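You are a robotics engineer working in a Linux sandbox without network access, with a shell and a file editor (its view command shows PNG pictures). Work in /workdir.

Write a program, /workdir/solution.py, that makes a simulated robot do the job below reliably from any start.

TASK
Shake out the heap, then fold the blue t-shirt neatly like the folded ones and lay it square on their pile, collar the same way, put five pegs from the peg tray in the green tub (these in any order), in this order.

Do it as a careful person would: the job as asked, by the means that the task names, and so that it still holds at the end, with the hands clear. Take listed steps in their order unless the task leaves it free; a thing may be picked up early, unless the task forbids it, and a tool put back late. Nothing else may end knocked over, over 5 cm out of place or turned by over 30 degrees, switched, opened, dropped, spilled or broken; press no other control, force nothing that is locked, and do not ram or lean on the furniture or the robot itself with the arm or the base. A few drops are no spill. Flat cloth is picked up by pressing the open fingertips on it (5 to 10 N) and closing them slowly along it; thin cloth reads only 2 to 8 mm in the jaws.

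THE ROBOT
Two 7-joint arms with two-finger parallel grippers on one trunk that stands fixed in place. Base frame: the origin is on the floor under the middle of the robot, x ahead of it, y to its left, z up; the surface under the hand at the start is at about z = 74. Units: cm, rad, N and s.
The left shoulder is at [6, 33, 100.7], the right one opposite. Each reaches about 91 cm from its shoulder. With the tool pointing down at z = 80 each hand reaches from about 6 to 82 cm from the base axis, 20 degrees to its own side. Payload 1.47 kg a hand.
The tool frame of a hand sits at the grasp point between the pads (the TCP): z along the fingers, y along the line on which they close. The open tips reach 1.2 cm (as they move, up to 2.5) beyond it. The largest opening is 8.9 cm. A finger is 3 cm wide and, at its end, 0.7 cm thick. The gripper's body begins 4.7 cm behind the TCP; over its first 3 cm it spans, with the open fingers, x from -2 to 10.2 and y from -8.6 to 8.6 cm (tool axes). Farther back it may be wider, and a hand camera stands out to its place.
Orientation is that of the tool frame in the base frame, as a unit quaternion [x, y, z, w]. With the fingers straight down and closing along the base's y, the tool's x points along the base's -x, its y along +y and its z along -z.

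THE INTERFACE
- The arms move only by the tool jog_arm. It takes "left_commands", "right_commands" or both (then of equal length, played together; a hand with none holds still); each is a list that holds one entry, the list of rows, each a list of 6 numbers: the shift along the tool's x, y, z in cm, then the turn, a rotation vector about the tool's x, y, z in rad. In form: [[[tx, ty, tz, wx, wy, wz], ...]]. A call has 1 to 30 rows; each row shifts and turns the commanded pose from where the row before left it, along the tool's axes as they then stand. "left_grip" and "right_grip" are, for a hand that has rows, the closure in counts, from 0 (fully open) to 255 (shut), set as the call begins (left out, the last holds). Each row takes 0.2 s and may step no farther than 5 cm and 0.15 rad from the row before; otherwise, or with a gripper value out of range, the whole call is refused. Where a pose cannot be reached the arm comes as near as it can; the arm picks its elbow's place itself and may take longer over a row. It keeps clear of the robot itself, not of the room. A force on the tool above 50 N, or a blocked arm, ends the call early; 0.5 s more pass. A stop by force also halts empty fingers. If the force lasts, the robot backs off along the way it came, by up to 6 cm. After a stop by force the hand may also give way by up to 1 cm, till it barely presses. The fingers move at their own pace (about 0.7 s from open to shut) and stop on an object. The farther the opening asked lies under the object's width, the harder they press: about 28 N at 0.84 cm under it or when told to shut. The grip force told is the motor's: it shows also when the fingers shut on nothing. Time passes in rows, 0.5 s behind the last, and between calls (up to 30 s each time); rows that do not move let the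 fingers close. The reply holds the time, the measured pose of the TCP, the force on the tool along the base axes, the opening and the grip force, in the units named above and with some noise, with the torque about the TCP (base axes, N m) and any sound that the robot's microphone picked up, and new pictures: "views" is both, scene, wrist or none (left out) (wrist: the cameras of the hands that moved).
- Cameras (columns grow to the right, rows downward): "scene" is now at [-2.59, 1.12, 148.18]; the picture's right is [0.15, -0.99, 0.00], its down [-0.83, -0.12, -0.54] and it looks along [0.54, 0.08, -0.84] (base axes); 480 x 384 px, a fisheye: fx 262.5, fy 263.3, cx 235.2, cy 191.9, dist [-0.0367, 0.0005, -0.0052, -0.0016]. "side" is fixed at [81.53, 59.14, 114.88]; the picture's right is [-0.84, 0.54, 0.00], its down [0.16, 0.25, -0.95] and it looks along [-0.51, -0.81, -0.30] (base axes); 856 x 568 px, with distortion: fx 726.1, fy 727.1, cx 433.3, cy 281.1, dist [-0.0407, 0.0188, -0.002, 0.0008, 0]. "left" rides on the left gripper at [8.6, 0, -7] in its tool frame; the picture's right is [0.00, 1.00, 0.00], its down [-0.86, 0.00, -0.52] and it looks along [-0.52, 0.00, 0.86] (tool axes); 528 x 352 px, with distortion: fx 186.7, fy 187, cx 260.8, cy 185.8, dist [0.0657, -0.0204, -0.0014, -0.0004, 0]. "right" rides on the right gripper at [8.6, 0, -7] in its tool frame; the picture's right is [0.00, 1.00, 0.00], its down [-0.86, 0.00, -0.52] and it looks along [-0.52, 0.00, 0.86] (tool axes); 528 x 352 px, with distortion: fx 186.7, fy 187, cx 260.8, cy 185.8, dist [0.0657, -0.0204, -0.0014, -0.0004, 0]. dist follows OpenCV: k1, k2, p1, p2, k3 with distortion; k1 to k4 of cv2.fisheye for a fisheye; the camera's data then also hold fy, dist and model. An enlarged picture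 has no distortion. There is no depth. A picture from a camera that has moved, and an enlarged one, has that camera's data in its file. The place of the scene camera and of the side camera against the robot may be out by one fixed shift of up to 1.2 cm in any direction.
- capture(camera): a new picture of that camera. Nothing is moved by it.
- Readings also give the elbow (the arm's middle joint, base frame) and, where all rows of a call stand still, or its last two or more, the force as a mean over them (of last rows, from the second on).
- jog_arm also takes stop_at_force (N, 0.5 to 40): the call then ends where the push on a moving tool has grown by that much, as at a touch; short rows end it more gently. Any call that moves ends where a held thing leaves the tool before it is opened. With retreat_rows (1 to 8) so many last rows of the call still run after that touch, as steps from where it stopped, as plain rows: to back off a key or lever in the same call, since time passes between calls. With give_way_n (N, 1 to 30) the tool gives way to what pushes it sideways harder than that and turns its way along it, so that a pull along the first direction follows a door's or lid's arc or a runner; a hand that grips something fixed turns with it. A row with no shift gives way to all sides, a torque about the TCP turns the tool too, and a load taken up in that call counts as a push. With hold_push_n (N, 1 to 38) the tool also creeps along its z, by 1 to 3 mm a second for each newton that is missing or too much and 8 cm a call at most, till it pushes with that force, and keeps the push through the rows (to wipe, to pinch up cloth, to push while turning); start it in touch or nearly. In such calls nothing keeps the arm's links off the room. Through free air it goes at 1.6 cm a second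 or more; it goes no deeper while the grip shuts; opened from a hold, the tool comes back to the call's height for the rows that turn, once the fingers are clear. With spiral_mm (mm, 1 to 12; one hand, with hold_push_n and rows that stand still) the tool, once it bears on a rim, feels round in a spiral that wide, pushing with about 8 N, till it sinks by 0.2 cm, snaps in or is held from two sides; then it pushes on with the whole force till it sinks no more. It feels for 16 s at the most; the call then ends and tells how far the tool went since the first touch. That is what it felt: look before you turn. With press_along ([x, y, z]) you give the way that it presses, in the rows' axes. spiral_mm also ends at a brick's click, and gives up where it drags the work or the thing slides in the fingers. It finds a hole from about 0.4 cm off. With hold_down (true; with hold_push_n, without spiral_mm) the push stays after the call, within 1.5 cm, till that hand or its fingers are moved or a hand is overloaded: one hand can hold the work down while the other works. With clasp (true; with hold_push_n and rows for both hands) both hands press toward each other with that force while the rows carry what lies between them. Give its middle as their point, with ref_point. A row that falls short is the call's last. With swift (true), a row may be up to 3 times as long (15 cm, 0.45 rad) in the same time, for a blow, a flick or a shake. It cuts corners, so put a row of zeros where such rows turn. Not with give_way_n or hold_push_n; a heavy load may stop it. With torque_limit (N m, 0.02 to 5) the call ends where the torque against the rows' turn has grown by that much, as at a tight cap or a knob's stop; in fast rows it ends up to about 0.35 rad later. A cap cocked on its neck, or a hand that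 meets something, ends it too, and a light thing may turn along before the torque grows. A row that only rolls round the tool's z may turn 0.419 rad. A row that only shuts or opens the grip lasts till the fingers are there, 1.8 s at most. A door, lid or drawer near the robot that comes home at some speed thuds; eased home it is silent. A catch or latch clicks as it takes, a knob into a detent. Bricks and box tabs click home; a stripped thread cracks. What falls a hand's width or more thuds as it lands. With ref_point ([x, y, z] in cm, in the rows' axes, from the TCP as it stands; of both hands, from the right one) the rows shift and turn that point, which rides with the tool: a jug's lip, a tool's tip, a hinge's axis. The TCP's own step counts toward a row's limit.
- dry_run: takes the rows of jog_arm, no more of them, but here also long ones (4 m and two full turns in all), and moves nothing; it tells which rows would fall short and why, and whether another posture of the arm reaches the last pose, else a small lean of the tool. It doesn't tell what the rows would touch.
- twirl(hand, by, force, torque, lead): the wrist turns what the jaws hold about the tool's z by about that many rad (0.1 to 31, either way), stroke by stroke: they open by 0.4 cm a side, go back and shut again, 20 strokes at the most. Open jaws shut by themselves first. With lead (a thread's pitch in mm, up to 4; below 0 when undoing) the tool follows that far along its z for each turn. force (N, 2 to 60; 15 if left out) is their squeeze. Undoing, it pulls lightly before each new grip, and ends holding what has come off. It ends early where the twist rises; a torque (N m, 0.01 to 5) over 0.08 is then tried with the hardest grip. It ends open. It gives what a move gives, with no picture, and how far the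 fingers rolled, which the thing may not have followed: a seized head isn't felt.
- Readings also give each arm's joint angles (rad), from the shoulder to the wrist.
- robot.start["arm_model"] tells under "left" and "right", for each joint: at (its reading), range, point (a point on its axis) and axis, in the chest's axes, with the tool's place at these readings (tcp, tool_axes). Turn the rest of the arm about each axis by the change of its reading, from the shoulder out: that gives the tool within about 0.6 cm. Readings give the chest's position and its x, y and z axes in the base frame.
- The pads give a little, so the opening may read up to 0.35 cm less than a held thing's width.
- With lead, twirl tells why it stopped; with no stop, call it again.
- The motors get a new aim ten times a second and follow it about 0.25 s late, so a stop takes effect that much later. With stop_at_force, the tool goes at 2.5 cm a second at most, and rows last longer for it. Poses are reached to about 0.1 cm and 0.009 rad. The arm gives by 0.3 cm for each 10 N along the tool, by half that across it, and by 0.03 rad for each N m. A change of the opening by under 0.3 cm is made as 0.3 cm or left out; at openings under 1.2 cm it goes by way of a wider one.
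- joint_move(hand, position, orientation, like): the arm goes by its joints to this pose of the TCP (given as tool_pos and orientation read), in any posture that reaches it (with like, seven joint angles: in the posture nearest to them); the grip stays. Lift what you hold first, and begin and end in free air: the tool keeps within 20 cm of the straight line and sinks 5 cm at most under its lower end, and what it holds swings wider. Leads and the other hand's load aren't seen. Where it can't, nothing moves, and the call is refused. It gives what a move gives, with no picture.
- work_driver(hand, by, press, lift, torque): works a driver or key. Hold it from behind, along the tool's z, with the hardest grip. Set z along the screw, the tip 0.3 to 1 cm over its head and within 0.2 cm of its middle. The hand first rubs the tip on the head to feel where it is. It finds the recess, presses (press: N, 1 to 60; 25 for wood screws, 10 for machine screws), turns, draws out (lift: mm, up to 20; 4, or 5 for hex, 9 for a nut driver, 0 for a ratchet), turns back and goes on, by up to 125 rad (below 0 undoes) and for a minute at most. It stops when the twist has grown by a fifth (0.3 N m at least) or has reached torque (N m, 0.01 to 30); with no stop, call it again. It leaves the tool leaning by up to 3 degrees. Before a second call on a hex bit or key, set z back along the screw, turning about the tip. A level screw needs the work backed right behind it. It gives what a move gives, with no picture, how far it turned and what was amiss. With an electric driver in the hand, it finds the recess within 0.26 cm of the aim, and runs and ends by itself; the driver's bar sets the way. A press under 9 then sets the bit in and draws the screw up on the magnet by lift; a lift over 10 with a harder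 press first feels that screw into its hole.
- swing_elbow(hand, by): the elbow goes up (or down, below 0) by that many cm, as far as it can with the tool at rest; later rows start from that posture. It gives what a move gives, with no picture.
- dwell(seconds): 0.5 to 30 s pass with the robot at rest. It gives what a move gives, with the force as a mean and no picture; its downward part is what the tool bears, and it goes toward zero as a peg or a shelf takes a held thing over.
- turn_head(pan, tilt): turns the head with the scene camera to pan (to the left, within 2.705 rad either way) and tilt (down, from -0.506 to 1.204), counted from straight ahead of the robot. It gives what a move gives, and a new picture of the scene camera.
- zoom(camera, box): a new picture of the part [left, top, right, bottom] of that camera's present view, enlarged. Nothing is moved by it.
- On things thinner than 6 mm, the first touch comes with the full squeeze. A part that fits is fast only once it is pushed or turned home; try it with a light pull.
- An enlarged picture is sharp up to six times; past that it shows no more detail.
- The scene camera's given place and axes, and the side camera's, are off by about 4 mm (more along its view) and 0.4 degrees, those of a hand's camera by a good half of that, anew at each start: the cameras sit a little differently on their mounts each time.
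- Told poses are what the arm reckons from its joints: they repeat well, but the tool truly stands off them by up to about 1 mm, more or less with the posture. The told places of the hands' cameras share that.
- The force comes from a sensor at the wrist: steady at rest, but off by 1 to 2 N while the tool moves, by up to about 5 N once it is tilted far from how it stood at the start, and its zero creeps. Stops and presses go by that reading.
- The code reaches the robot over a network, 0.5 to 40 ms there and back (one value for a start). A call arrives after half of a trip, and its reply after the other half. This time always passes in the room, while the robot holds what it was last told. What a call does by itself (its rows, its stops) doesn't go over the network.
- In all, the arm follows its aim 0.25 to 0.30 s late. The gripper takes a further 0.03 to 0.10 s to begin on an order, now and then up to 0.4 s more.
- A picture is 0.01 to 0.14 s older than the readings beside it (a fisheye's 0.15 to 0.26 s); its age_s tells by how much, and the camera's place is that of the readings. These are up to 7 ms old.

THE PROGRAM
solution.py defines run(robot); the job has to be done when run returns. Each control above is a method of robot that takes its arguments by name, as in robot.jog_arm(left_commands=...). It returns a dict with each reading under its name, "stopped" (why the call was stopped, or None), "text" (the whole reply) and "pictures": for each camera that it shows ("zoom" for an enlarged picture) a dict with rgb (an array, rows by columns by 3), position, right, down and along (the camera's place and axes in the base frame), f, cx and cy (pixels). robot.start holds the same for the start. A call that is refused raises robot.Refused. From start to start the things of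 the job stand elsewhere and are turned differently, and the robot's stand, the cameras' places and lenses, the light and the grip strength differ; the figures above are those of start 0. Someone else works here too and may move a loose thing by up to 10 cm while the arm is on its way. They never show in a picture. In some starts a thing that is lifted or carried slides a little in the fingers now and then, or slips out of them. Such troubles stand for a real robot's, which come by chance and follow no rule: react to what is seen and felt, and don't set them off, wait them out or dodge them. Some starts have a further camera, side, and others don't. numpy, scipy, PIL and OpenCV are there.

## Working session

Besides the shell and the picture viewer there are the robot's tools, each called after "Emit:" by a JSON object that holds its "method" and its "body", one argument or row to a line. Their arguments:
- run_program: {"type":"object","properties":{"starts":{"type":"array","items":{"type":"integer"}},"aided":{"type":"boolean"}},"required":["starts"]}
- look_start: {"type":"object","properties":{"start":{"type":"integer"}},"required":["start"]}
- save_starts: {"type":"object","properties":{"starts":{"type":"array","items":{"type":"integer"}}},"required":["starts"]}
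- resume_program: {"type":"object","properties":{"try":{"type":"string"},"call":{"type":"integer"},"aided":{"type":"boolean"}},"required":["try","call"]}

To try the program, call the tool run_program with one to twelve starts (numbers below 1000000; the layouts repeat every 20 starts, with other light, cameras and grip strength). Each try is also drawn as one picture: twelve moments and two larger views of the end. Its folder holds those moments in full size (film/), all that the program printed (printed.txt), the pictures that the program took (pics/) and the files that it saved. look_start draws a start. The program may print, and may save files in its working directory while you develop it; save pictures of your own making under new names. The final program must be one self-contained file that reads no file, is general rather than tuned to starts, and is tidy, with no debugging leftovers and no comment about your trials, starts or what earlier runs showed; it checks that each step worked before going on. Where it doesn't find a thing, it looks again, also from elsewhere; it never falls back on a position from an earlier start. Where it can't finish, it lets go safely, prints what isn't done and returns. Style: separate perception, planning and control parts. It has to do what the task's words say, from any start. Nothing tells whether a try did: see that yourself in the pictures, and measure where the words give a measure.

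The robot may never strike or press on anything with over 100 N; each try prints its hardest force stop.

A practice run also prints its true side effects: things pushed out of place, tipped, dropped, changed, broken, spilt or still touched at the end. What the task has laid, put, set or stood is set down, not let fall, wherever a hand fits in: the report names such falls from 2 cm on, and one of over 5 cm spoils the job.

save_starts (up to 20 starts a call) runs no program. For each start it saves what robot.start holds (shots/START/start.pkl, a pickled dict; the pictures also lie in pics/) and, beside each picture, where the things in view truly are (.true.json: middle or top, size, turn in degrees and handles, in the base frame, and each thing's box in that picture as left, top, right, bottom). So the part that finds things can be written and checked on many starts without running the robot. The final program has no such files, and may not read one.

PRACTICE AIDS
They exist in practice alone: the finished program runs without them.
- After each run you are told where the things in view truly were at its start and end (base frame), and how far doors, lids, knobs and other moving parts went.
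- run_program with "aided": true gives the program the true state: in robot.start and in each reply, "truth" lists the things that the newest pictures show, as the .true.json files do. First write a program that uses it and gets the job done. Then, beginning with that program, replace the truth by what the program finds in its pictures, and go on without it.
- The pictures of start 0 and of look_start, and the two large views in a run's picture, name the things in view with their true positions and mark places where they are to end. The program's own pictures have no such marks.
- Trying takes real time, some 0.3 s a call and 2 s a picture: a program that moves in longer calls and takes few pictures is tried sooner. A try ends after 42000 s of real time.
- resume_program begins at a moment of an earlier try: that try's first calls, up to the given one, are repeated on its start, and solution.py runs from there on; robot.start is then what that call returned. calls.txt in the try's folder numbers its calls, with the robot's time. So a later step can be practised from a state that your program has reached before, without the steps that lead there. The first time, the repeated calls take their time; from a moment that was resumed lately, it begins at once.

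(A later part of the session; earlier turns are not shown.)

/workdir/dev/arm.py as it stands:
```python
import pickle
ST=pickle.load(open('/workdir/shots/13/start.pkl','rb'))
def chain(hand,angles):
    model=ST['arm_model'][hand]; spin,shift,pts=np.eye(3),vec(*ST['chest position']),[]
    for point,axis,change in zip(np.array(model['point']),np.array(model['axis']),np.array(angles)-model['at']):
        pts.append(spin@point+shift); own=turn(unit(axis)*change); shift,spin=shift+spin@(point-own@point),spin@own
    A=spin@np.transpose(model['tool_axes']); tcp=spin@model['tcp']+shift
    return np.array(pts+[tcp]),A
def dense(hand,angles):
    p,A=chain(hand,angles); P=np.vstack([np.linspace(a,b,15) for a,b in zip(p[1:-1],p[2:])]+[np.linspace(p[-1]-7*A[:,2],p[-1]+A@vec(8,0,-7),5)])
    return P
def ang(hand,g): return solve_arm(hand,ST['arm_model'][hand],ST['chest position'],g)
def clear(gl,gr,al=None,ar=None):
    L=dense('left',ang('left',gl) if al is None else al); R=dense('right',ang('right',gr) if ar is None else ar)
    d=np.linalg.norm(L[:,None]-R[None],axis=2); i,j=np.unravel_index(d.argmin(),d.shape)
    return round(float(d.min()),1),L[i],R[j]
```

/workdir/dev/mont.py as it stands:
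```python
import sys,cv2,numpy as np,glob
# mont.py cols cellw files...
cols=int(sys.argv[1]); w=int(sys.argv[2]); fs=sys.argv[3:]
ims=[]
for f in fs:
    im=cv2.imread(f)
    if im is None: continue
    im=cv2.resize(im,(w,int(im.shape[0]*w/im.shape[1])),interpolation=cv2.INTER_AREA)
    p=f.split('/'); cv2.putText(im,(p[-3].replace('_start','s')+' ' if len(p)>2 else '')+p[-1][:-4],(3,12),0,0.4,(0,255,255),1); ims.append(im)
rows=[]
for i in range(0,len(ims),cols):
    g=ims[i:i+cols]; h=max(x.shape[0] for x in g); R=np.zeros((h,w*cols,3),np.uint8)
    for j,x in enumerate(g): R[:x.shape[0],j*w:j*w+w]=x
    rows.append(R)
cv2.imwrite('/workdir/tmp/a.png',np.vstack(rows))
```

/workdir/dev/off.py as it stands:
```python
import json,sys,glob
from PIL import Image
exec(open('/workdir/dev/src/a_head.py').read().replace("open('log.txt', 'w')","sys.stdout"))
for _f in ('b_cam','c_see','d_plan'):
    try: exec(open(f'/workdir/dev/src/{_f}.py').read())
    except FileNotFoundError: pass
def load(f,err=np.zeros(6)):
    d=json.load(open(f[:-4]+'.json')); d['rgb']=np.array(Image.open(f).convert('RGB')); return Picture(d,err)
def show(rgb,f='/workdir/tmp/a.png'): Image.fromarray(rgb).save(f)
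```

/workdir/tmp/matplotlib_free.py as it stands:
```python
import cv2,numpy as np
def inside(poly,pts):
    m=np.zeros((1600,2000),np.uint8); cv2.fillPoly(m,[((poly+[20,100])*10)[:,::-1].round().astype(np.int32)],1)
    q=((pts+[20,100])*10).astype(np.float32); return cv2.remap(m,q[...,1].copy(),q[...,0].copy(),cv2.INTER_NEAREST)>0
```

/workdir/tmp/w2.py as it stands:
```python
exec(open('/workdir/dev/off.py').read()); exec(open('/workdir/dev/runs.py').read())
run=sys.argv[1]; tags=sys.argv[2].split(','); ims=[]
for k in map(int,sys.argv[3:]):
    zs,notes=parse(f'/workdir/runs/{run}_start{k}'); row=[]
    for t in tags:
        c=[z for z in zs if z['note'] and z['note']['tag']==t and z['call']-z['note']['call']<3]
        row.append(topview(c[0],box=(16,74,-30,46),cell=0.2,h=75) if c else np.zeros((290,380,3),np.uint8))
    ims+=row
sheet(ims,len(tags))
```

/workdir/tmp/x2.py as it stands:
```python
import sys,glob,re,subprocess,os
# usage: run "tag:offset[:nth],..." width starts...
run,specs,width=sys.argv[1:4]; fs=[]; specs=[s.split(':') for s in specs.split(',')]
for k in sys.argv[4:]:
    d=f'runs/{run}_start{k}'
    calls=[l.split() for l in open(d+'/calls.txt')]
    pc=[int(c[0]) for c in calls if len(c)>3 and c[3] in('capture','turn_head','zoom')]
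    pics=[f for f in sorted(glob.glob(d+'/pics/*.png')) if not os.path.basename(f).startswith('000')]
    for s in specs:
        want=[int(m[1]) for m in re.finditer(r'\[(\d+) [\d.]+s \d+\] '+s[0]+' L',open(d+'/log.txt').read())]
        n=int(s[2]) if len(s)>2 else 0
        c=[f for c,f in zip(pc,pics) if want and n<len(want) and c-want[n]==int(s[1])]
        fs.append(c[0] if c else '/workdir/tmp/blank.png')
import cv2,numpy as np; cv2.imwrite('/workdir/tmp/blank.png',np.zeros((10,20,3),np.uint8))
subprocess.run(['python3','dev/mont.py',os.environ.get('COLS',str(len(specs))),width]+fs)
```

View /workdir/tmp/a.png

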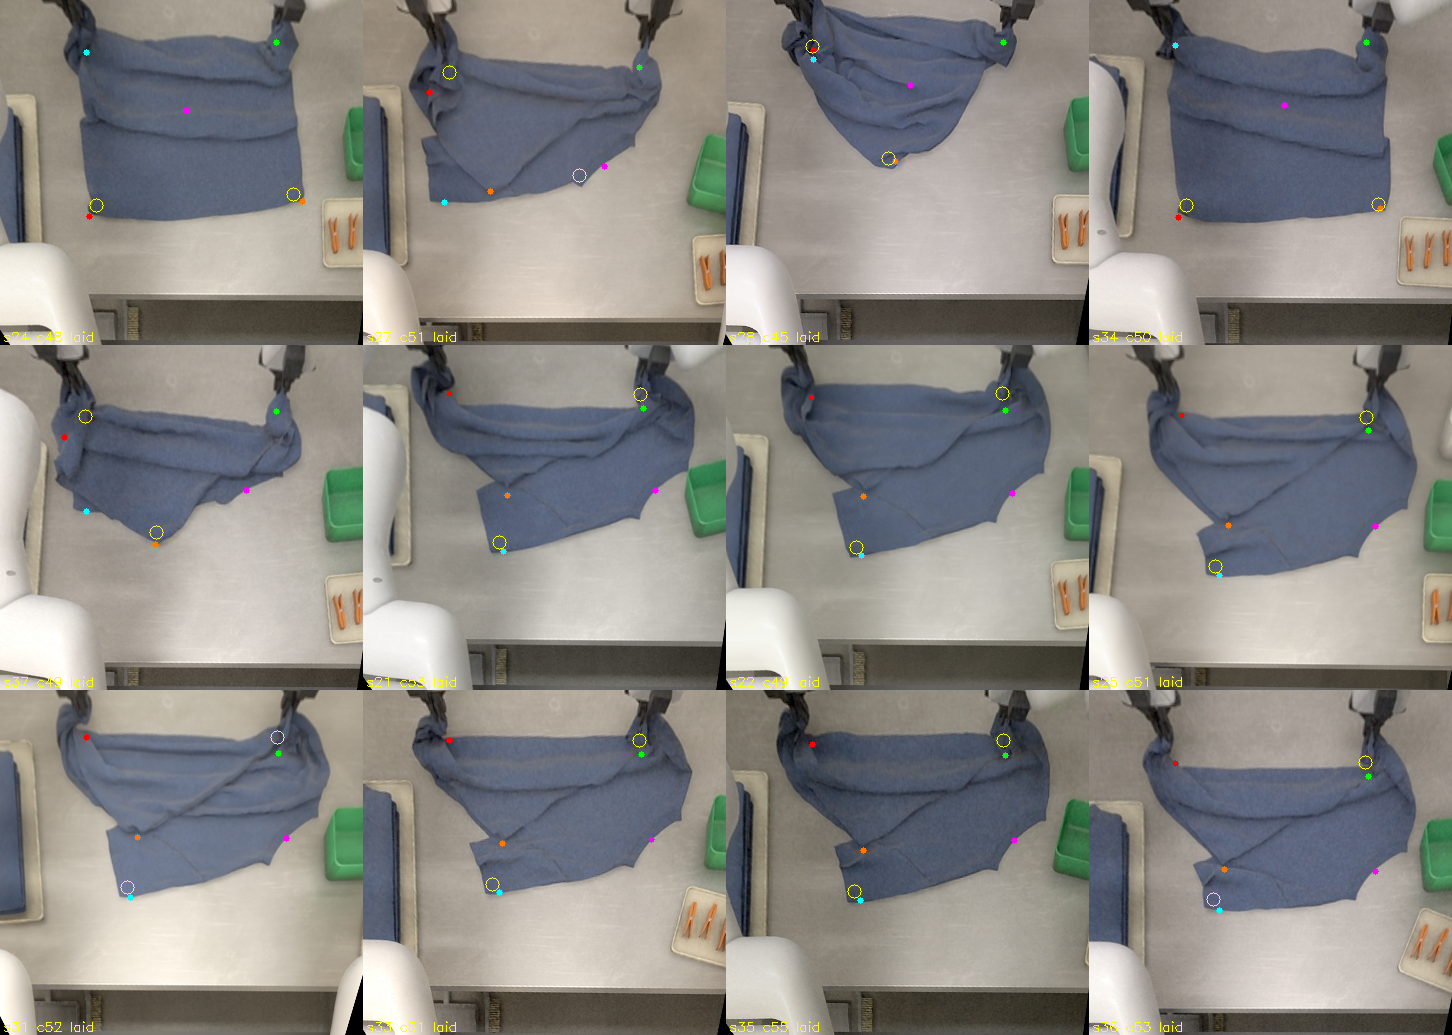

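```bash
cd /workdir; ls runs/035_start33; sed -n 222,240p runs/035_start33/calls.txt | cut -c1-260; cat runs/035_start33/printed.txt; ls runs/035_start33/film; grep -l "left the tool" runs/0*/log.txt; grep -h "left the tool" runs/0*/log.txt | cut -c1-150; grep -h "torque \[" runs/03[35]*/log.txt | awk '{print $5,$6,$7,$8,$9}' | sort | uniq -c
```

```text
calls.txt
film
film.png
log.txt
pics
printed.txt
solution.py
222 421.4 s jog_arm
223 424.3 s joint_move
224 425.6 s jog_arm
225 427.3 s jog_arm
226 428.5 s jog_arm
227 430.3 s jog_arm
228 432.1 s jog_arm
229 434.2 s jog_arm
230 435.4 s jog_arm
231 438.4 s joint_move
232 438.4 s capture
233 440.9 s joint_move
234 442.0 s jog_arm
235 443.7 s jog_arm
236 444.9 s jog_arm
237 446.9 s jog_arm
238 447.8 s jog_arm
239 449.3 s jog_arm
240 450.6 s jog_arm
Not done: the linen tray is not back in its place
00_0s.png
01_20s.png
02_45s.png
03_74s.png
04_105s.png
05_132s.png
06_181s.png
07_225s.png
08_292s.png
09_378s.png
10_467s.png
11_571s.png
runs/025_start13/log.txt
runs/029_start13/log.txt
runs/030_start9/log.txt
runs/031_start10/log.txt
runs/031_start11/log.txt
runs/031_start13/log.txt
runs/031_start14/log.txt
runs/031_start15/log.txt
runs/031_start19/log.txt
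   STOPPED jog_arm stopped in row 3 (left hand): the held thing left the tool; the commanded pose is now the measured one
   STOPPED jog_arm stopped in row 4 (right hand): the held thing left the tool; the commanded pose is now the measured one
TROUBLE a hand was stopped on its way: stopped in row 4 (right hand): the held thing left the tool; the commanded pose is now the measured one
DEV pegs anyway a hand was stopped on its way: stopped in row 4 (right hand): the held thing left the tool; the commanded pose is now the measured one
   STOPPED jog_arm stopped in row 4 (left hand): the held thing left the tool; the commanded pose is now the measured one
TROUBLE a hand was stopped on its way: stopped in row 4 (left hand): the held thing left the tool; the commanded pose is now the measured one
   STOPPED jog_arm stopped in row 1 (left hand): the held thing left the tool; the commanded pose is now the measured one
   STOPPED jog_arm stopped in row 22 (left hand): the held thing left the tool; the commanded pose is now the measured one
<run_path>.Trouble: a hand was stopped on its way: stopped in row 22 (left hand): the held thing left the tool; the commanded pose is now the measured
   STOPPED jog_arm stopped in row 27 (left hand): the held thing left the tool; the commanded pose is now the measured one
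<run_path>.Trouble: a hand was stopped on its way: stopped in row 27 (left hand): the held thing left the tool; the commanded pose is now the measured
   STOPPED jog_arm stopped in row 23 (left hand): the held thing left the tool; the commanded pose is now the measured one
<run_path>.Trouble: a hand was stopped on its way: stopped in row 23 (left hand): the held thing left the tool; the commanded pose is now the measured
   STOPPED jog_arm stopped in row 1 (left hand): the held thing left the tool; the commanded pose is now the measured one
   STOPPED jog_arm stopped in row 30 (left hand): the held thing left the tool; the commanded pose is now the measured one
<run_path>.Trouble: a hand was stopped on its way: stopped in row 30 (left hand): the held thing left the tool; the commanded pose is now the measured
      2 False stopped in row 18
      2 False stopped in row 19
      1 False stopped in row 4
      1 False stopped in row 6
     79 True None   
```

```bash
cd /workdir; for k in 21 22 24 25 31 33 34 35 36; do echo == $k; grep -E "slid tray" runs/035_start$k/log.txt | sed -E 's/.*slid tray L (\[[^]]*\]) ([0-9.]*) (\[[^]]*\]).*/\1 \3/' | tr '\n' ';' | tr -s ' '; echo; done; ls runs/035_start33/pics | tail -32 | tr '\n' ' '
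```

```text
== 21
[72. 32.9 74.6] [-7.1 0.5 4.5];[37.8 43.2 74.6] [1.2 5.5 2.6];[62.3 42.6 74.6] [ 3.9 -0.4 0.1];[71. 42.5 74.5] [-6.5 -0.2 2.3];[50.7 62.5 74.6] [-7.2 -7.4 7.5];[31.2 40.4 74.7] [2. 1.6 4.5];[47.7 44.3 74.5] [-8.4 -3.3 4. ];
== 22
[72.1 33.8 74.6] [-1.7 0.8 0.2];[37.8 46.1 74.6] [0.8 4.3 3.2];[62.1 45.9 74.5] [ 3.6 0.4 -0.2];[71. 46. 74.6] [-5.2 -0.3 3.1];[51.3 63.1 74.6] [-2.5 -3. 3.3];[36.5 46.7 74.7] [-5.7 -7.1 8.9];
== 24
[72. 33.1 74.7] [-6.3 -1.5 6.1];[38.1 39.8 74.6] [1.7 4.9 0.5];[62.1 39.5 74.5] [ 4.5 -1. 0.6];[70.9 39.8 74.5] [-4.6 -0.6 1.3];[51.8 62.6 74.8] [-3.2 -2. -0.1];[35.5 45. 74.7] [-3.6 -6.3 5. ];
== 25
[72. 29.4 74.7] [-1.5 0.3 -2.6];[38. 42.8 74.7] [0.8 3.7 3.8];[61.3 41.9 74.5] [ 3. -0.1 0.2];[70.9 42. 74.5] [-7.1 0. 1.6];[51.4 58.9 74.6] [-0.9 -2. 0.2];[32. 43. 74.6] [-3. -9.7 5. ];
== 31
[72.1 18.4 74.7] [-6.8 -1.2 4.3];[37.7 31.9 74.7] [-0.5 3.9 2.3];[62.5 30.5 74.5] [ 3.5 -0.3 -0.6];[71.1 30.6 74.6] [-5.1 -0.5 2. ];[51.1 47.9 74.6] [-4.5 -3. 2.8];[44.6 30. 74.7] [-8.6 -3.2 5.6];
== 33
[72.2 25.6 74.6] [-1.9 0.3 -0.2];[37.5 41.1 74.6] [0.8 2.8 3.3];[62.3 40.5 74.8] [6.5 0.3 1. ];[71.1 40.6 74.5] [-5.8 -0.1 2.7];[38.1 42.8 74.6] [0.5 3.6 2.7];[38.1 44.9 74.7] [-1.5 1.7 2.1];
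== 34
[72.5 33.9 74.7] [-4.1 -0.6 2.6];[37.5 45. 74.7] [0.6 3.8 2.6];[61.9 43.9 74.6] [ 5.2 -0.5 -0.2];[71.1 43.9 74.5] [-6. -0.5 3.3];[50.7 63.5 74.7] [-6. -5.3 7.9];[31.5 41.5 74.6] [ 0.8 -1.3 3.9];
== 35
[72.2 34.8 74.7] [-3.9 0.3 0.9];[37.8 43.3 74.8] [1.5 8.1 4.5];[62.2 42.4 74.6] [4. 0.5 0.3];[71.2 42.4 74.6] [-5.6 -0.2 0.6];[51. 64.1 74.6] [-6.2 -5.6 7.3];[31.4 42.5 74.7] [-0.1 2.4 5.5];[38.6 47. 74.5] [-5.8 -2.3 1.3];
== 36
[71.9 24.5 74.8] [-4. 0.1 3.9];[37.8 39.1 74.6] [-0.5 3. 1.5];[61.1 38.1 74.5] [ 2.8 0.2 -1. ];[71. 38.3 74.6] [-6.4 0. 3.8];[51.3 53.9 74.6] [-2.8 -1.9 0.2];[32.2 36.7 74.7] [-3.3 -8.4 9.5];
311_right.json 311_right.png 318_zoom.json 318_zoom.png 320_right.json 320_right.png 326_right.json 326_right.png 328_right.json 328_right.png 335_zoom.json 335_zoom.png 337_right.json 337_right.png 343_right.json 343_right.png 349_zoom.json 349_zoom.png 351_right.json 351_right.png 357_right.json 357_right.png 364_zoom.json 364_zoom.png 366_right.json 366_right.png 372_right.json 372_right.png 374_right.json 374_right.png 380_zoom.json 380_zoom.png 
```

```bash
cd /workdir; ls runs/035_start33/pics | grep png | sed -n 30,62p | tr '\n' ' '; python3 dev/mont.py 2 800 runs/035_start33/film/09_378s.png runs/035_start33/film/10_467s.png runs/035_start33/pics/23[0-9]_left.png runs/035_start33/pics/24[0-9]_left.png
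```

```text
163_zoom.png 165_zoom.png 172_zoom.png 188_zoom.png 191_left.png 220_left.png 222_zoom.png 230_zoom.png 231_side.png 234_zoom.png 235_side.png 237_zoom.png 238_side.png 240_zoom.png 241_side.png 248_left.png 250_left.png 251_zoom.png 252_side.png 270_left.png 281_left.png 290_left.png 300_left.png 303_zoom.png 305_right.png 311_right.png 318_zoom.png 320_right.png 326_right.png 328_right.png 335_zoom.png 337_right.png 343_right.png [ WARN:0@0.034] global loadsave.cpp:275 findDecoder imread_('runs/035_start33/pics/23[0-9]_left.png'): can't open/read file: check file path/integrity
```

View /workdir/tmp/a.png

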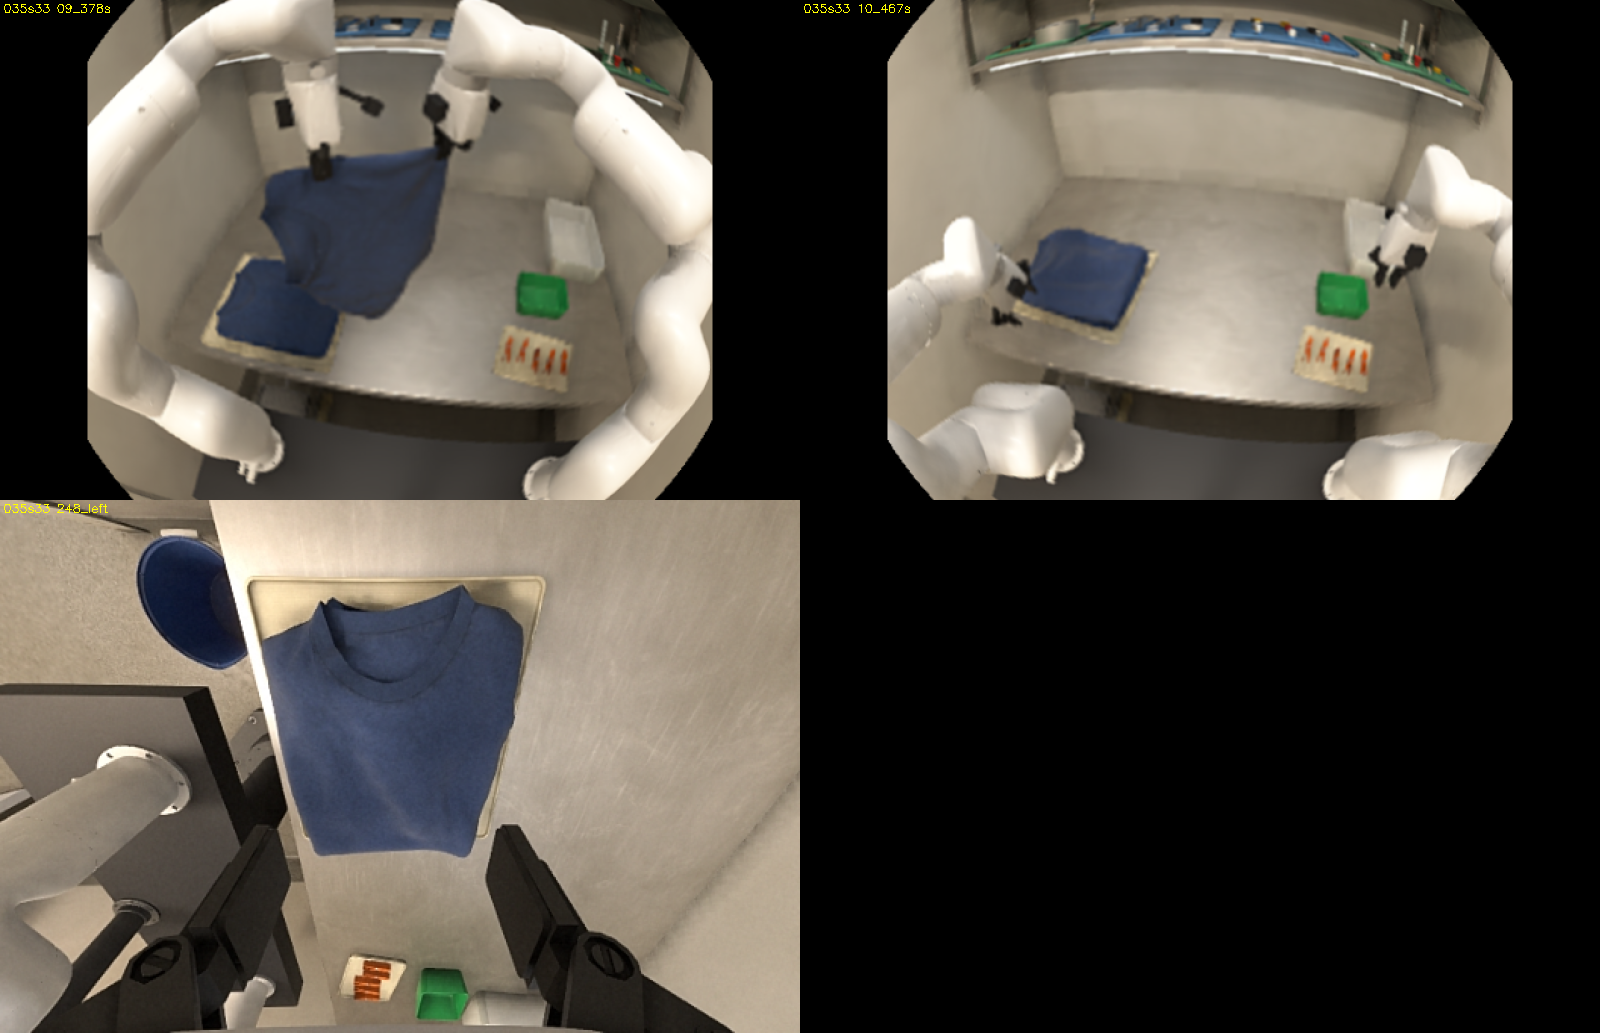

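```bash
cd /workdir; cat dev/build.sh; cat tmp/ov.py; cat dev/ed.py; cat dev/fake.py | head -70
```

```text
#!/bin/bash
cd /workdir; cat dev/src/{a_head,b_cam,c_see,d_plan,e_ctl,f_job}.py > solution.py; python3 -m py_compile solution.py && echo built; date

def run(robot):
    job = Job(robot); arms = job.arms
    try:
        job.survey(); room = job.room
        def true(tag):
            arms.call('capture', camera='scene')
            log('   TRUE', tag, [(t['name'], t['centre'], t.get('yaw')) for t in arms.reply.get('truth', []) if 'folded' in t['name'] or 'linen' in t['name']])
        cloth = job.see(wide=True); log('heap left', cloth.points[:, 1].max())
        lane = plan_lane(room); want = lane.origin[1] - max(plan_slide(room, lane), 0) + 14
        for _ in range(2):
            if cloth.points[:, 1].max() > want + 1.5:
                p = pinch_tip(cloth, room, {'left': 8 * cloth.points[:, 1]}); arms.pinch([p])
                arms.move({'left': arms.shifted('left', z=9)}, {'left': aim((p.point[0], want - 14), TABLE + 16)}, {'left': aim((p.point[0], max(want - 27, room.free_strip()[0] + 7)), TABLE + 7)})
                arms.release(['left'], opening=4); arms.park(); cloth = job.see(wide=True); log('heap left', cloth.points[:, 1].max())
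        cloth.points = np.array([[40, want]]); log('limit', want)
        true('before'); job.bring_pile(cloth); arms.park(); true('brought')
        base = Frame((47, want - 26.5), 0); places = {'left': -8.5, 'right': 15}
        arms.take_posture({hand: goal for hand, goal in along_edge(base, places, 0, TABLE + 21).items()})
        arms.move(along_edge(base, places, 2, TABLE + 19), along_edge(Frame(base.at(-2, 11), -0.3), places, 0, TABLE + 25),
                  along_edge(Frame((46, base.origin[1] + 22), -1), places, 0, TABLE + 47, 0.15), step=2)
        arms.note('packet hang'); job.lay_on_pile(places, 3.1, 0); log('   joints', arms.state['right_joint angles']); job.record('released')
        job.return_tray(); true('returned')
    except Exception:
        import traceback; log(traceback.format_exc())
    arms.note('end')
def sub(f,a,b):
    s=open(f).read(); assert s.count(a)==1,(f,a,s.count(a)); open(f,'w').write(s.replace(a,b))
def block(f,start,end,new):
    s=open(f).read(); i=s.index(start); j=s.index(end,i) if end else len(s); open(f,'w').write(s[:i]+new+s[j:])
A,B,C,D,E,F=['/workdir/dev/src/'+n+'.py' for n in ('a_head','b_cam','c_see','d_plan','e_ctl','f_job')]
# kinematic fake robot with painted pictures: only to catch typos / logic slips
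import sys,pickle,os,inspect
os.chdir('/workdir/tmp'); sys.path.append('/workdir/tmp')
exec(open('/workdir/solution.py').read().replace("open('log.txt', 'w')","sys.stdout"))
from matplotlib_free import inside
HP=[(1.8, 0), (1.4, 4.5), (-0.3, 7.1), (2.0, 8.6), (6.3, 21), (14,29), (26, 26.7), (26.5, 23.3),(68, 23.3)]
PATTERN=resample(np.array([(u, -v) for u, v in HP] + HP[:0:-1]), 0.7)
class Fake:
    class Refused(Exception): pass
    def __init__(s,n):
        s.start=pickle.load(open(f'/workdir/shots/{n}/start.pkl','rb')); s.st={k:v for k,v in s.start.items() if k not in('pictures','truth')}
        s.P={h:[vec(*s.st[h+'_tool_pos']),Rotation.from_quat(s.st[h+'_orientation']).as_matrix()] for h in SIDE}
        s.pile=Box((52,60),0.05,(34,27)); s.tray=Box((52,60),0.05,(39,34)); s.pt=Box((38,-28),0.1,(15,21)); s.tub=Box((56,-26),0.1,(12,15))
        s.pegs=[Box(s.pt.at(0,8-4*i),0.1,(7.4,1.6)) for i in range(5)]
        s.cloth=Box((50,5),0.3,(26,22)).corners(); s.rows=0; s.lays=0; s.shirt=None; s.stacked=False
    def stack(s): return [f.function for f in inspect.stack()]
    def reply(s,pics={},stopped=None):
        for h in SIDE:
            s.st[h+'_tool_pos']=s.P[h][0].tolist(); s.st[h+'_orientation']=Rotation.from_matrix(s.P[h][1]).as_quat().tolist()
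            s.st[h+'_elbow']=[5,45*SIDE[h],125]
        sp=norm(s.tip('left')-s.tip('right')); ac=unit(s.tip('left')-s.tip('right')); S=s.stack()
        lim=43.5 if 'hang_by_hem' in S else 64 if 'stretch' in S else 60 if 'shake_open' in S else 41
        f=max(0,sp-lim)*0.8; s.st['left_force']=(-ac*f).tolist(); s.st['right_force']=(ac*f).tolist()
        s.st['clock']=round(s.st['clock'],1)
        return dict(s.st,pictures=pics,stopped=stopped,text='')
    def tip(s,h): return s.P[h][0]+TIP*s.P[h][1][:,2]
    def jog_arm(s,**a):
        S=s.stack(); stopped=None; n=set()
        assert set(a)<= {'left_commands','right_commands','left_grip','right_grip','stop_at_force','hold_push_n','press_along','swift','views'},a
        json.dumps(a)
        for h in SIDE:
            if h+'_grip' in a:
                assert h+'_commands' in a,('grip without rows',h); g=a[h+'_grip']; assert 0<=g<=255
                o=float(np.interp(g,[0,100,120,140,245,255],[8.87,5.4,4.75,4,0.1,0]))
                if o<1:
                    o=1.56 if 'move_peg' in S else 0.5 if 'slide_tray' in S else 0 if 'survey' in S else 0.5
                    if 'move_peg' in S: s.pegs.sort(key=lambda p:norm(p.origin-s.tip(h)[:2])); print('   FAKE peg off',s.pegs[0].local(s.tip(h)[:2])); s.pegs.pop(0)
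                s.st[h+'_opening']=o
            if h+'_commands' in a:
                rows=a[h+'_commands'][0]; n.add(len(rows)); assert 1<=len(rows)<=30
                for r in rows:
                    k=3 if a.get('swift') else 1
                    assert norm(r[:3])<=5*k and norm(r[3:])<=0.15*k,r
                    H=lambda: Frame(s.tip(h)[:2],bearing(s.P[h][1][:2,0])); h0=H(); d=s.P[h][1]@vec(*r[:3]); s.P[h][0]=s.P[h][0]+d; s.P[h][1]=s.P[h][1]@turn(r[3:]); h1=H()
                    if 'slide_tray' in S and s.st[h+'_opening']<1: s.tray,s.pile=[Box(h1.at(*h0.local(b.origin)),b.yaw+wrap(h1.yaw-h0.yaw),b.size) for b in (s.tray,s.pile)]
                    if 'survey' in S and s.tip(h)[2]<78.4: s.P[h][0][2]+=78.4-s.tip(h)[2]; stopped='force'; break
        assert len(n)==1; s.st['clock']+=0.2*n.pop()+0.5
        return s.reply(stopped=stopped)
    def joint_move(s,hand,position,orientation,like):
        s.P[hand]=[vec(*position),Rotation.from_quat(orientation).as_matrix()]; s.st[hand+'_joint angles']=like; s.st['clock']+=2.5
        return s.reply()
    def script(s):
        S=s.stack(); mid=(s.tip('left')+s.tip('right'))[:2]/2
        if 'take_ends' in S and s.st['clock']>45: s.cloth=Box((50,8),0.1,(44,16)).corners()
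        elif 'take_hem' in S:
            s.lays+=1
            s.cloth=Frame((104,10),np.pi).at(*PATTERN.T)
            if 'corner' in sys.argv: s.cloth=np.array([(78,30),(78,-10),(38,-6),(60,10.)])
            elif s.lays<2: s.cloth=np.array([(78,30),(78,-10),(55,-12),(38,0.),(42,24)])
        elif 'change_hands' in S: s.cloth=Frame((52.8,59),-QUARTER).at(*PATTERN.T)
        elif 'spread' in S and 'take_ends' not in S:
            yaw=wrap(bearing(s.tip('left')-s.tip('right'))-QUARTER); s.shirt=Frame(mid-52*heading(yaw),yaw); s.cloth=s.shirt.at(*PATTERN.T)
        elif 'follow' in S or 'see_folded' in S or 'see_packet' in S:
            if 'slide_right' in S: s.shirt=Frame((s.shirt.origin[0],s.tip('right')[1]+18.7),0.02)
            p=PATTERN.copy(); s.n=getattr(s,'n',0)+1; p[:,0]=np.minimum(p[:,0],{1:38,2:33.5}.get(s.n,35.1))
            if 'turn_over' in S and 'fold_right' in S: s.folds=1
            k=2 if 'see_packet' in S else getattr(s,'folds',0)
            if k>0: p[:,1]=np.maximum(p[:,1],-10.0)
            if k>1: p[:,1]=np.minimum(p[:,1],13.3)
            s.cloth=s.shirt.at(*p.T)
```

```bash
cd /workdir; python3 tmp/w2.py 035 "crossed,side right,side left" 21 22 31 33 24 25 35 36 34
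```

```text
(no output)
```

View /workdir/tmp/a.png

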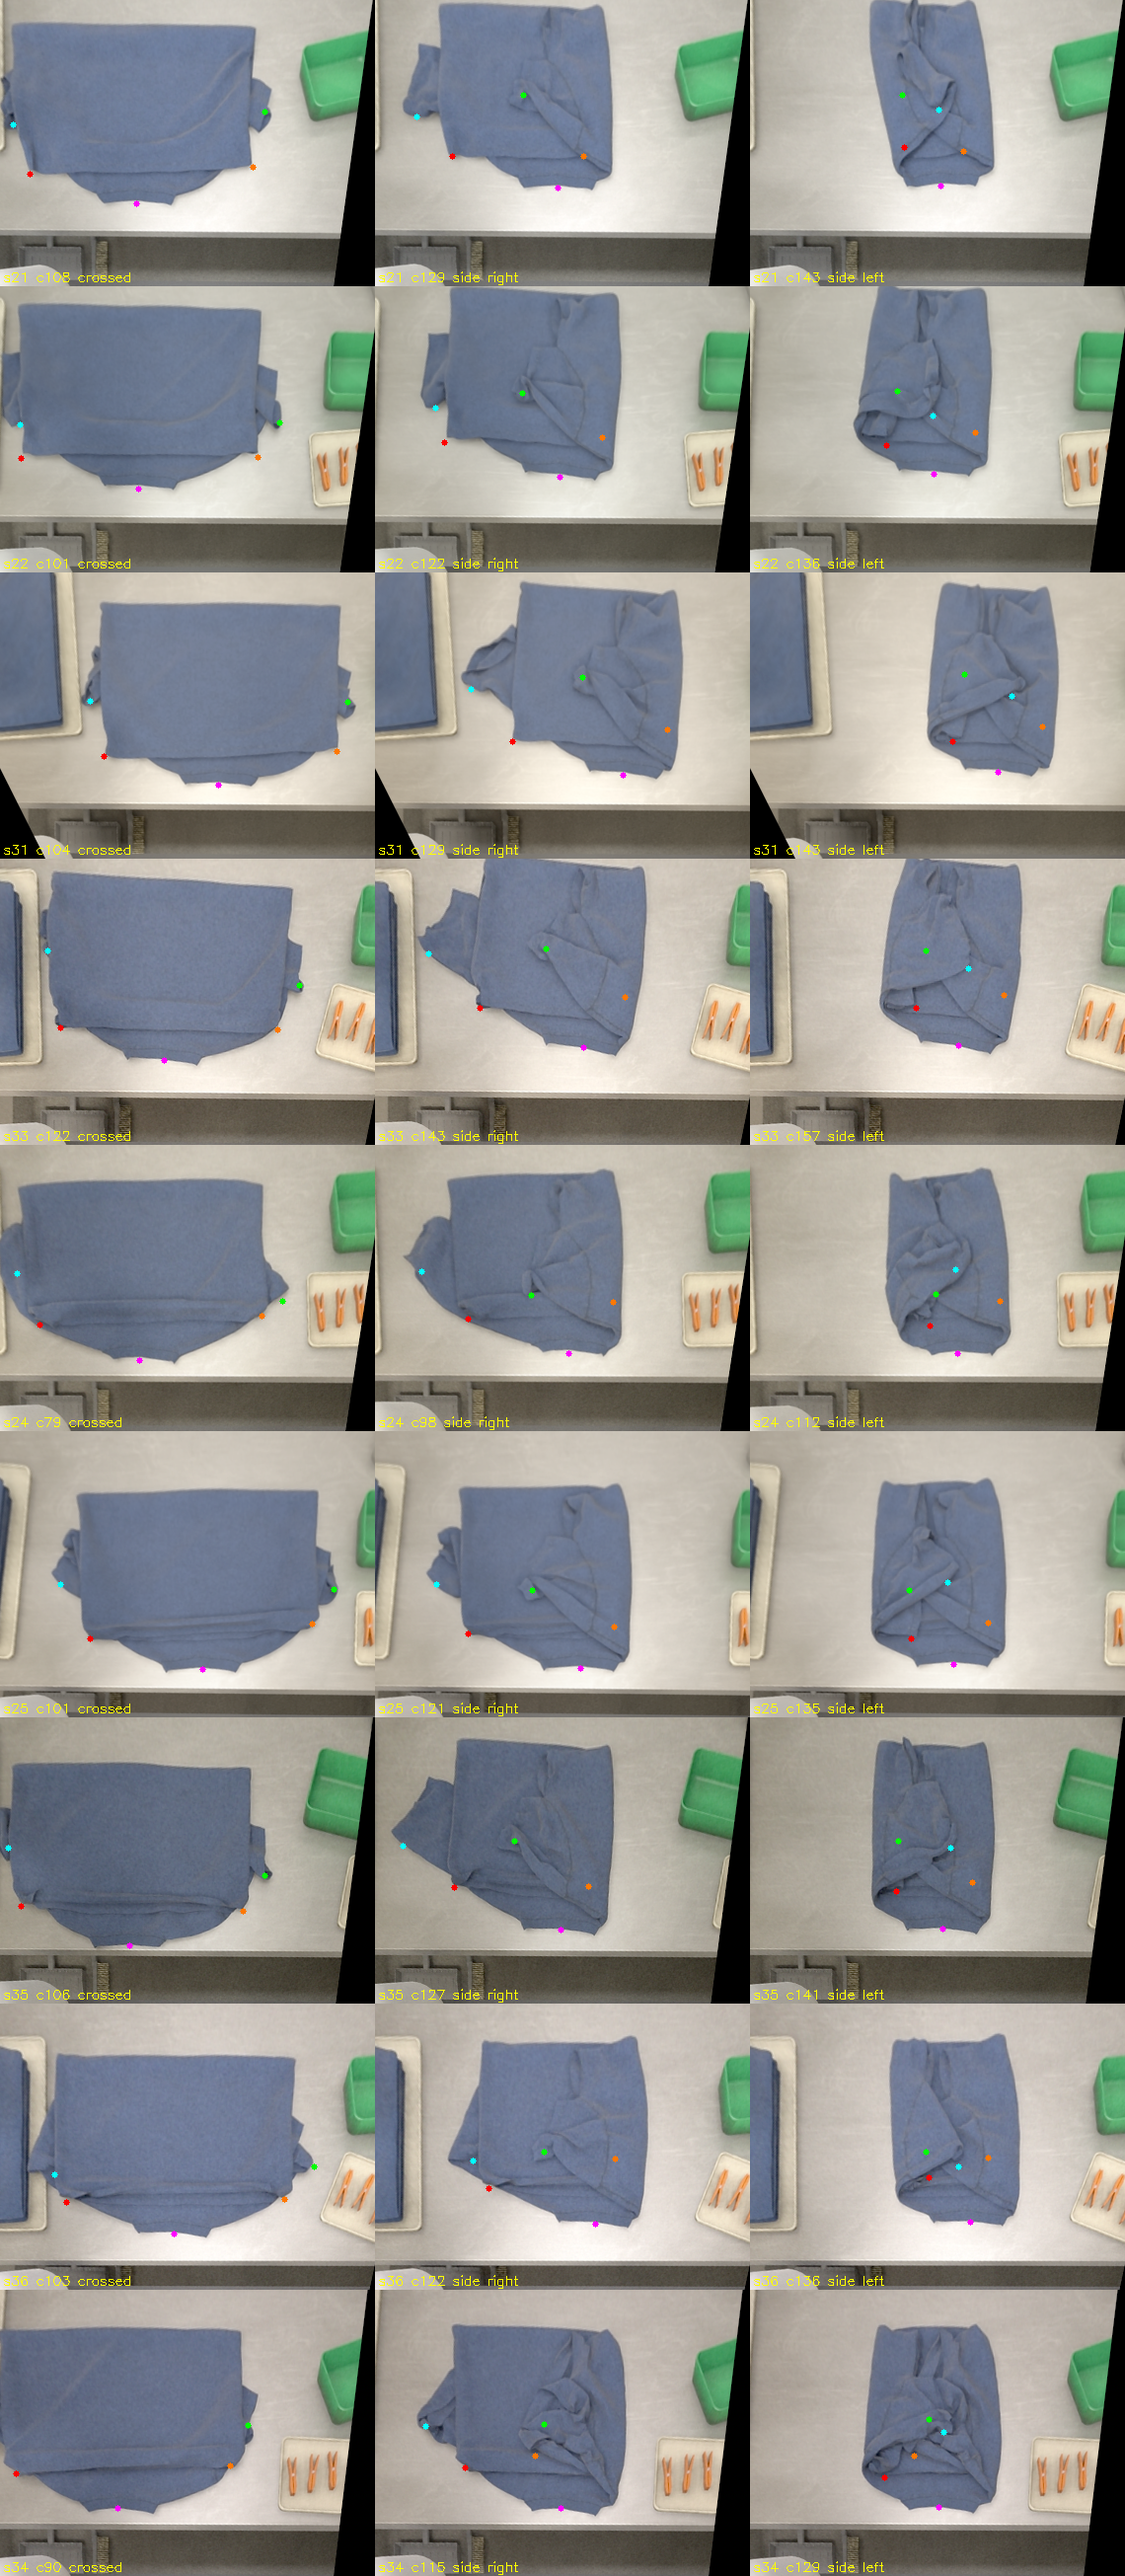

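```bash
cd /workdir; python3 tmp/x2.py 035 "packet hang:1,above:1,turning:1,put:1" 330 34 24 22 31; for k in 21 22 24 25 31 33 34 35 36; do echo "== $k $(grep -E 'shut L' runs/035_start$k/log.txt | tail -3 | sed -E 's/.*shut L \[[^]]*\] ([0-9.]*) .* R \[[^]]*\] ([0-9.]*) .*/\1,\2/' | tr '\n' ' ') $(grep -E '(packet hang|put) L' runs/035_start$k/log.txt | sed -E 's/.* L \[[^]]*\] ([0-9.]*) .* R \[[^]]*\] ([0-9.]*) .*/\1,\2/' | tr '\n' ' ')"; grep -A1 "released L" runs/035_start$k/log.txt | tail -1 | cut -c1-200; grep "   neck" runs/035_start$k/log.txt | cut -c1-120; done
```

```text
== 21 0.6,0.36 0.36,0.41 0.79,0.65  0.77,0.53 0.77,0.48 
      hem [[41.8, 54.2, 78.6], [52.3, 55.0, 78.8]] slv [[42.6, 48.8, 79.1], [47.9, 42.6, 78.8]] neck [46.4, 60.3, 78.7] open 0.29 top 82.6
   neck 9.97 end 10.17 {'left': array([-8.3, -1. ]), 'right': array([16.1,  1. ])}
== 22 0.35,0.4 0.4,0.44 1.03,0.84  0.99,0.73 0.99,0.73 
      hem [[42.2, 57.6, 78.6], [58.2, 54.9, 80.7]] slv [[43.2, 51.1, 80.0], [47.4, 44.6, 78.9]] neck [45.4, 63.1, 79.1] open 0.28 top 82.9
   neck 10.14 end 10.26 {'left': array([-6.6, -0.5]), 'right': array([15.3,  0.5])}
== 24 0.75,0.33 0.28,0.25 0.95,0.72  0.93,0.65 0.93,0.65 
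      hem [[40.6, 51.8, 78.6], [58.0, 48.3, 80.4]] slv [[43.0, 47.7, 79.1], [46.8, 38.2, 79.3]] neck [43.4, 57.2, 78.7] open 0.27 top 82.3
   neck 9.35 end 9.8 {'left': array([-5.5, -0.2]), 'right': array([14.8,  0.2])}
== 25 0.36,0.36 0.4,0.4 0.79,0.76  0.79,0.76 0.79,0.72 
      hem [[40.3, 54.0, 78.6], [54.4, 53.4, 79.6]] slv [[39.8, 48.2, 79.8], [48.4, 43.0, 78.5]] neck [44.9, 60.2, 78.7] open 0.29 top 82.1
   neck 10.07 end 10.19 {'left': array([-7.2, -0.4]), 'right': array([15.4,  0.4])}
== 31 0.3,0.23 0.42,0.61 0.99,0.65  0.91,0.65 0.91,0.65 
      hem [[41.6, 41.8, 78.6], [57.4, 40.1, 80.4]] slv [[43.1, 36.6, 78.7], [49.1, 28.5, 78.5]] neck [45.5, 47.7, 78.8] open 0.28 top 82.4
   neck 10.0 end 10.16 {'left': array([-6.7, -0.7]), 'right': array([15.5,  0.7])}
== 33 0.36,0.39 0.36,0.21 0.93,0.72  0.84,0.69 0.84,0.69 
      hem [[38.9, 51.7, 78.6], [57.6, 47.1, 80.3]] slv [[43.8, 41.9, 79.1], [47.6, 39.7, 78.7]] neck [45.2, 57.0, 78.6] open 0.29 top 82.6
   neck 9.94 end 10.22 {'left': array([-6.8, -0.5]), 'right': array([15.6,  0.5])}
== 34 0.23,0.34 0.46,0.46 0.68,0.84  0.65,0.8 0.65,0.76 
      hem [[47.0, 33.5, 78.6], [38.0, 33.0, 79.9]] slv [[42.1, 48.3, 79.0], [46.2, 42.4, 79.1]] neck [47.3, 59.4, 78.6] open 0.27 top 85.0
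   neck 11.44 end 11.03 {'left': array([-5.6, -0.9]), 'right': array([15.7,  0.9])}
== 35 0.39,0.44 0.39,0.28 0.81,0.85  0.71,0.76 0.71,0.71 
      hem [[41.2, 52.7, 78.6], [55.8, 52.9, 79.5]] slv [[41.6, 45.4, 78.9], [48.4, 41.3, 78.5]] neck [45.0, 60.1, 78.6] open 0.28 top 82.2
   neck 9.1 end 9.77 {'left': array([-6. , -0.6]), 'right': array([15.7,  0.6])}
== 36 0.36,0.32 0.43,0.41 0.88,0.71  0.76,0.69 0.76,0.69 
      hem [[39.4, 48.9, 78.6], [50.4, 45.5, 80.2]] slv [[41.0, 42.5, 80.0], [47.8, 37.8, 78.5]] neck [45.2, 55.2, 78.7] open 0.28 top 82.5
   neck 10.46 end 10.36 {'left': array([-7.2, -0.6]), 'right': array([15.2,  0.6])}
```

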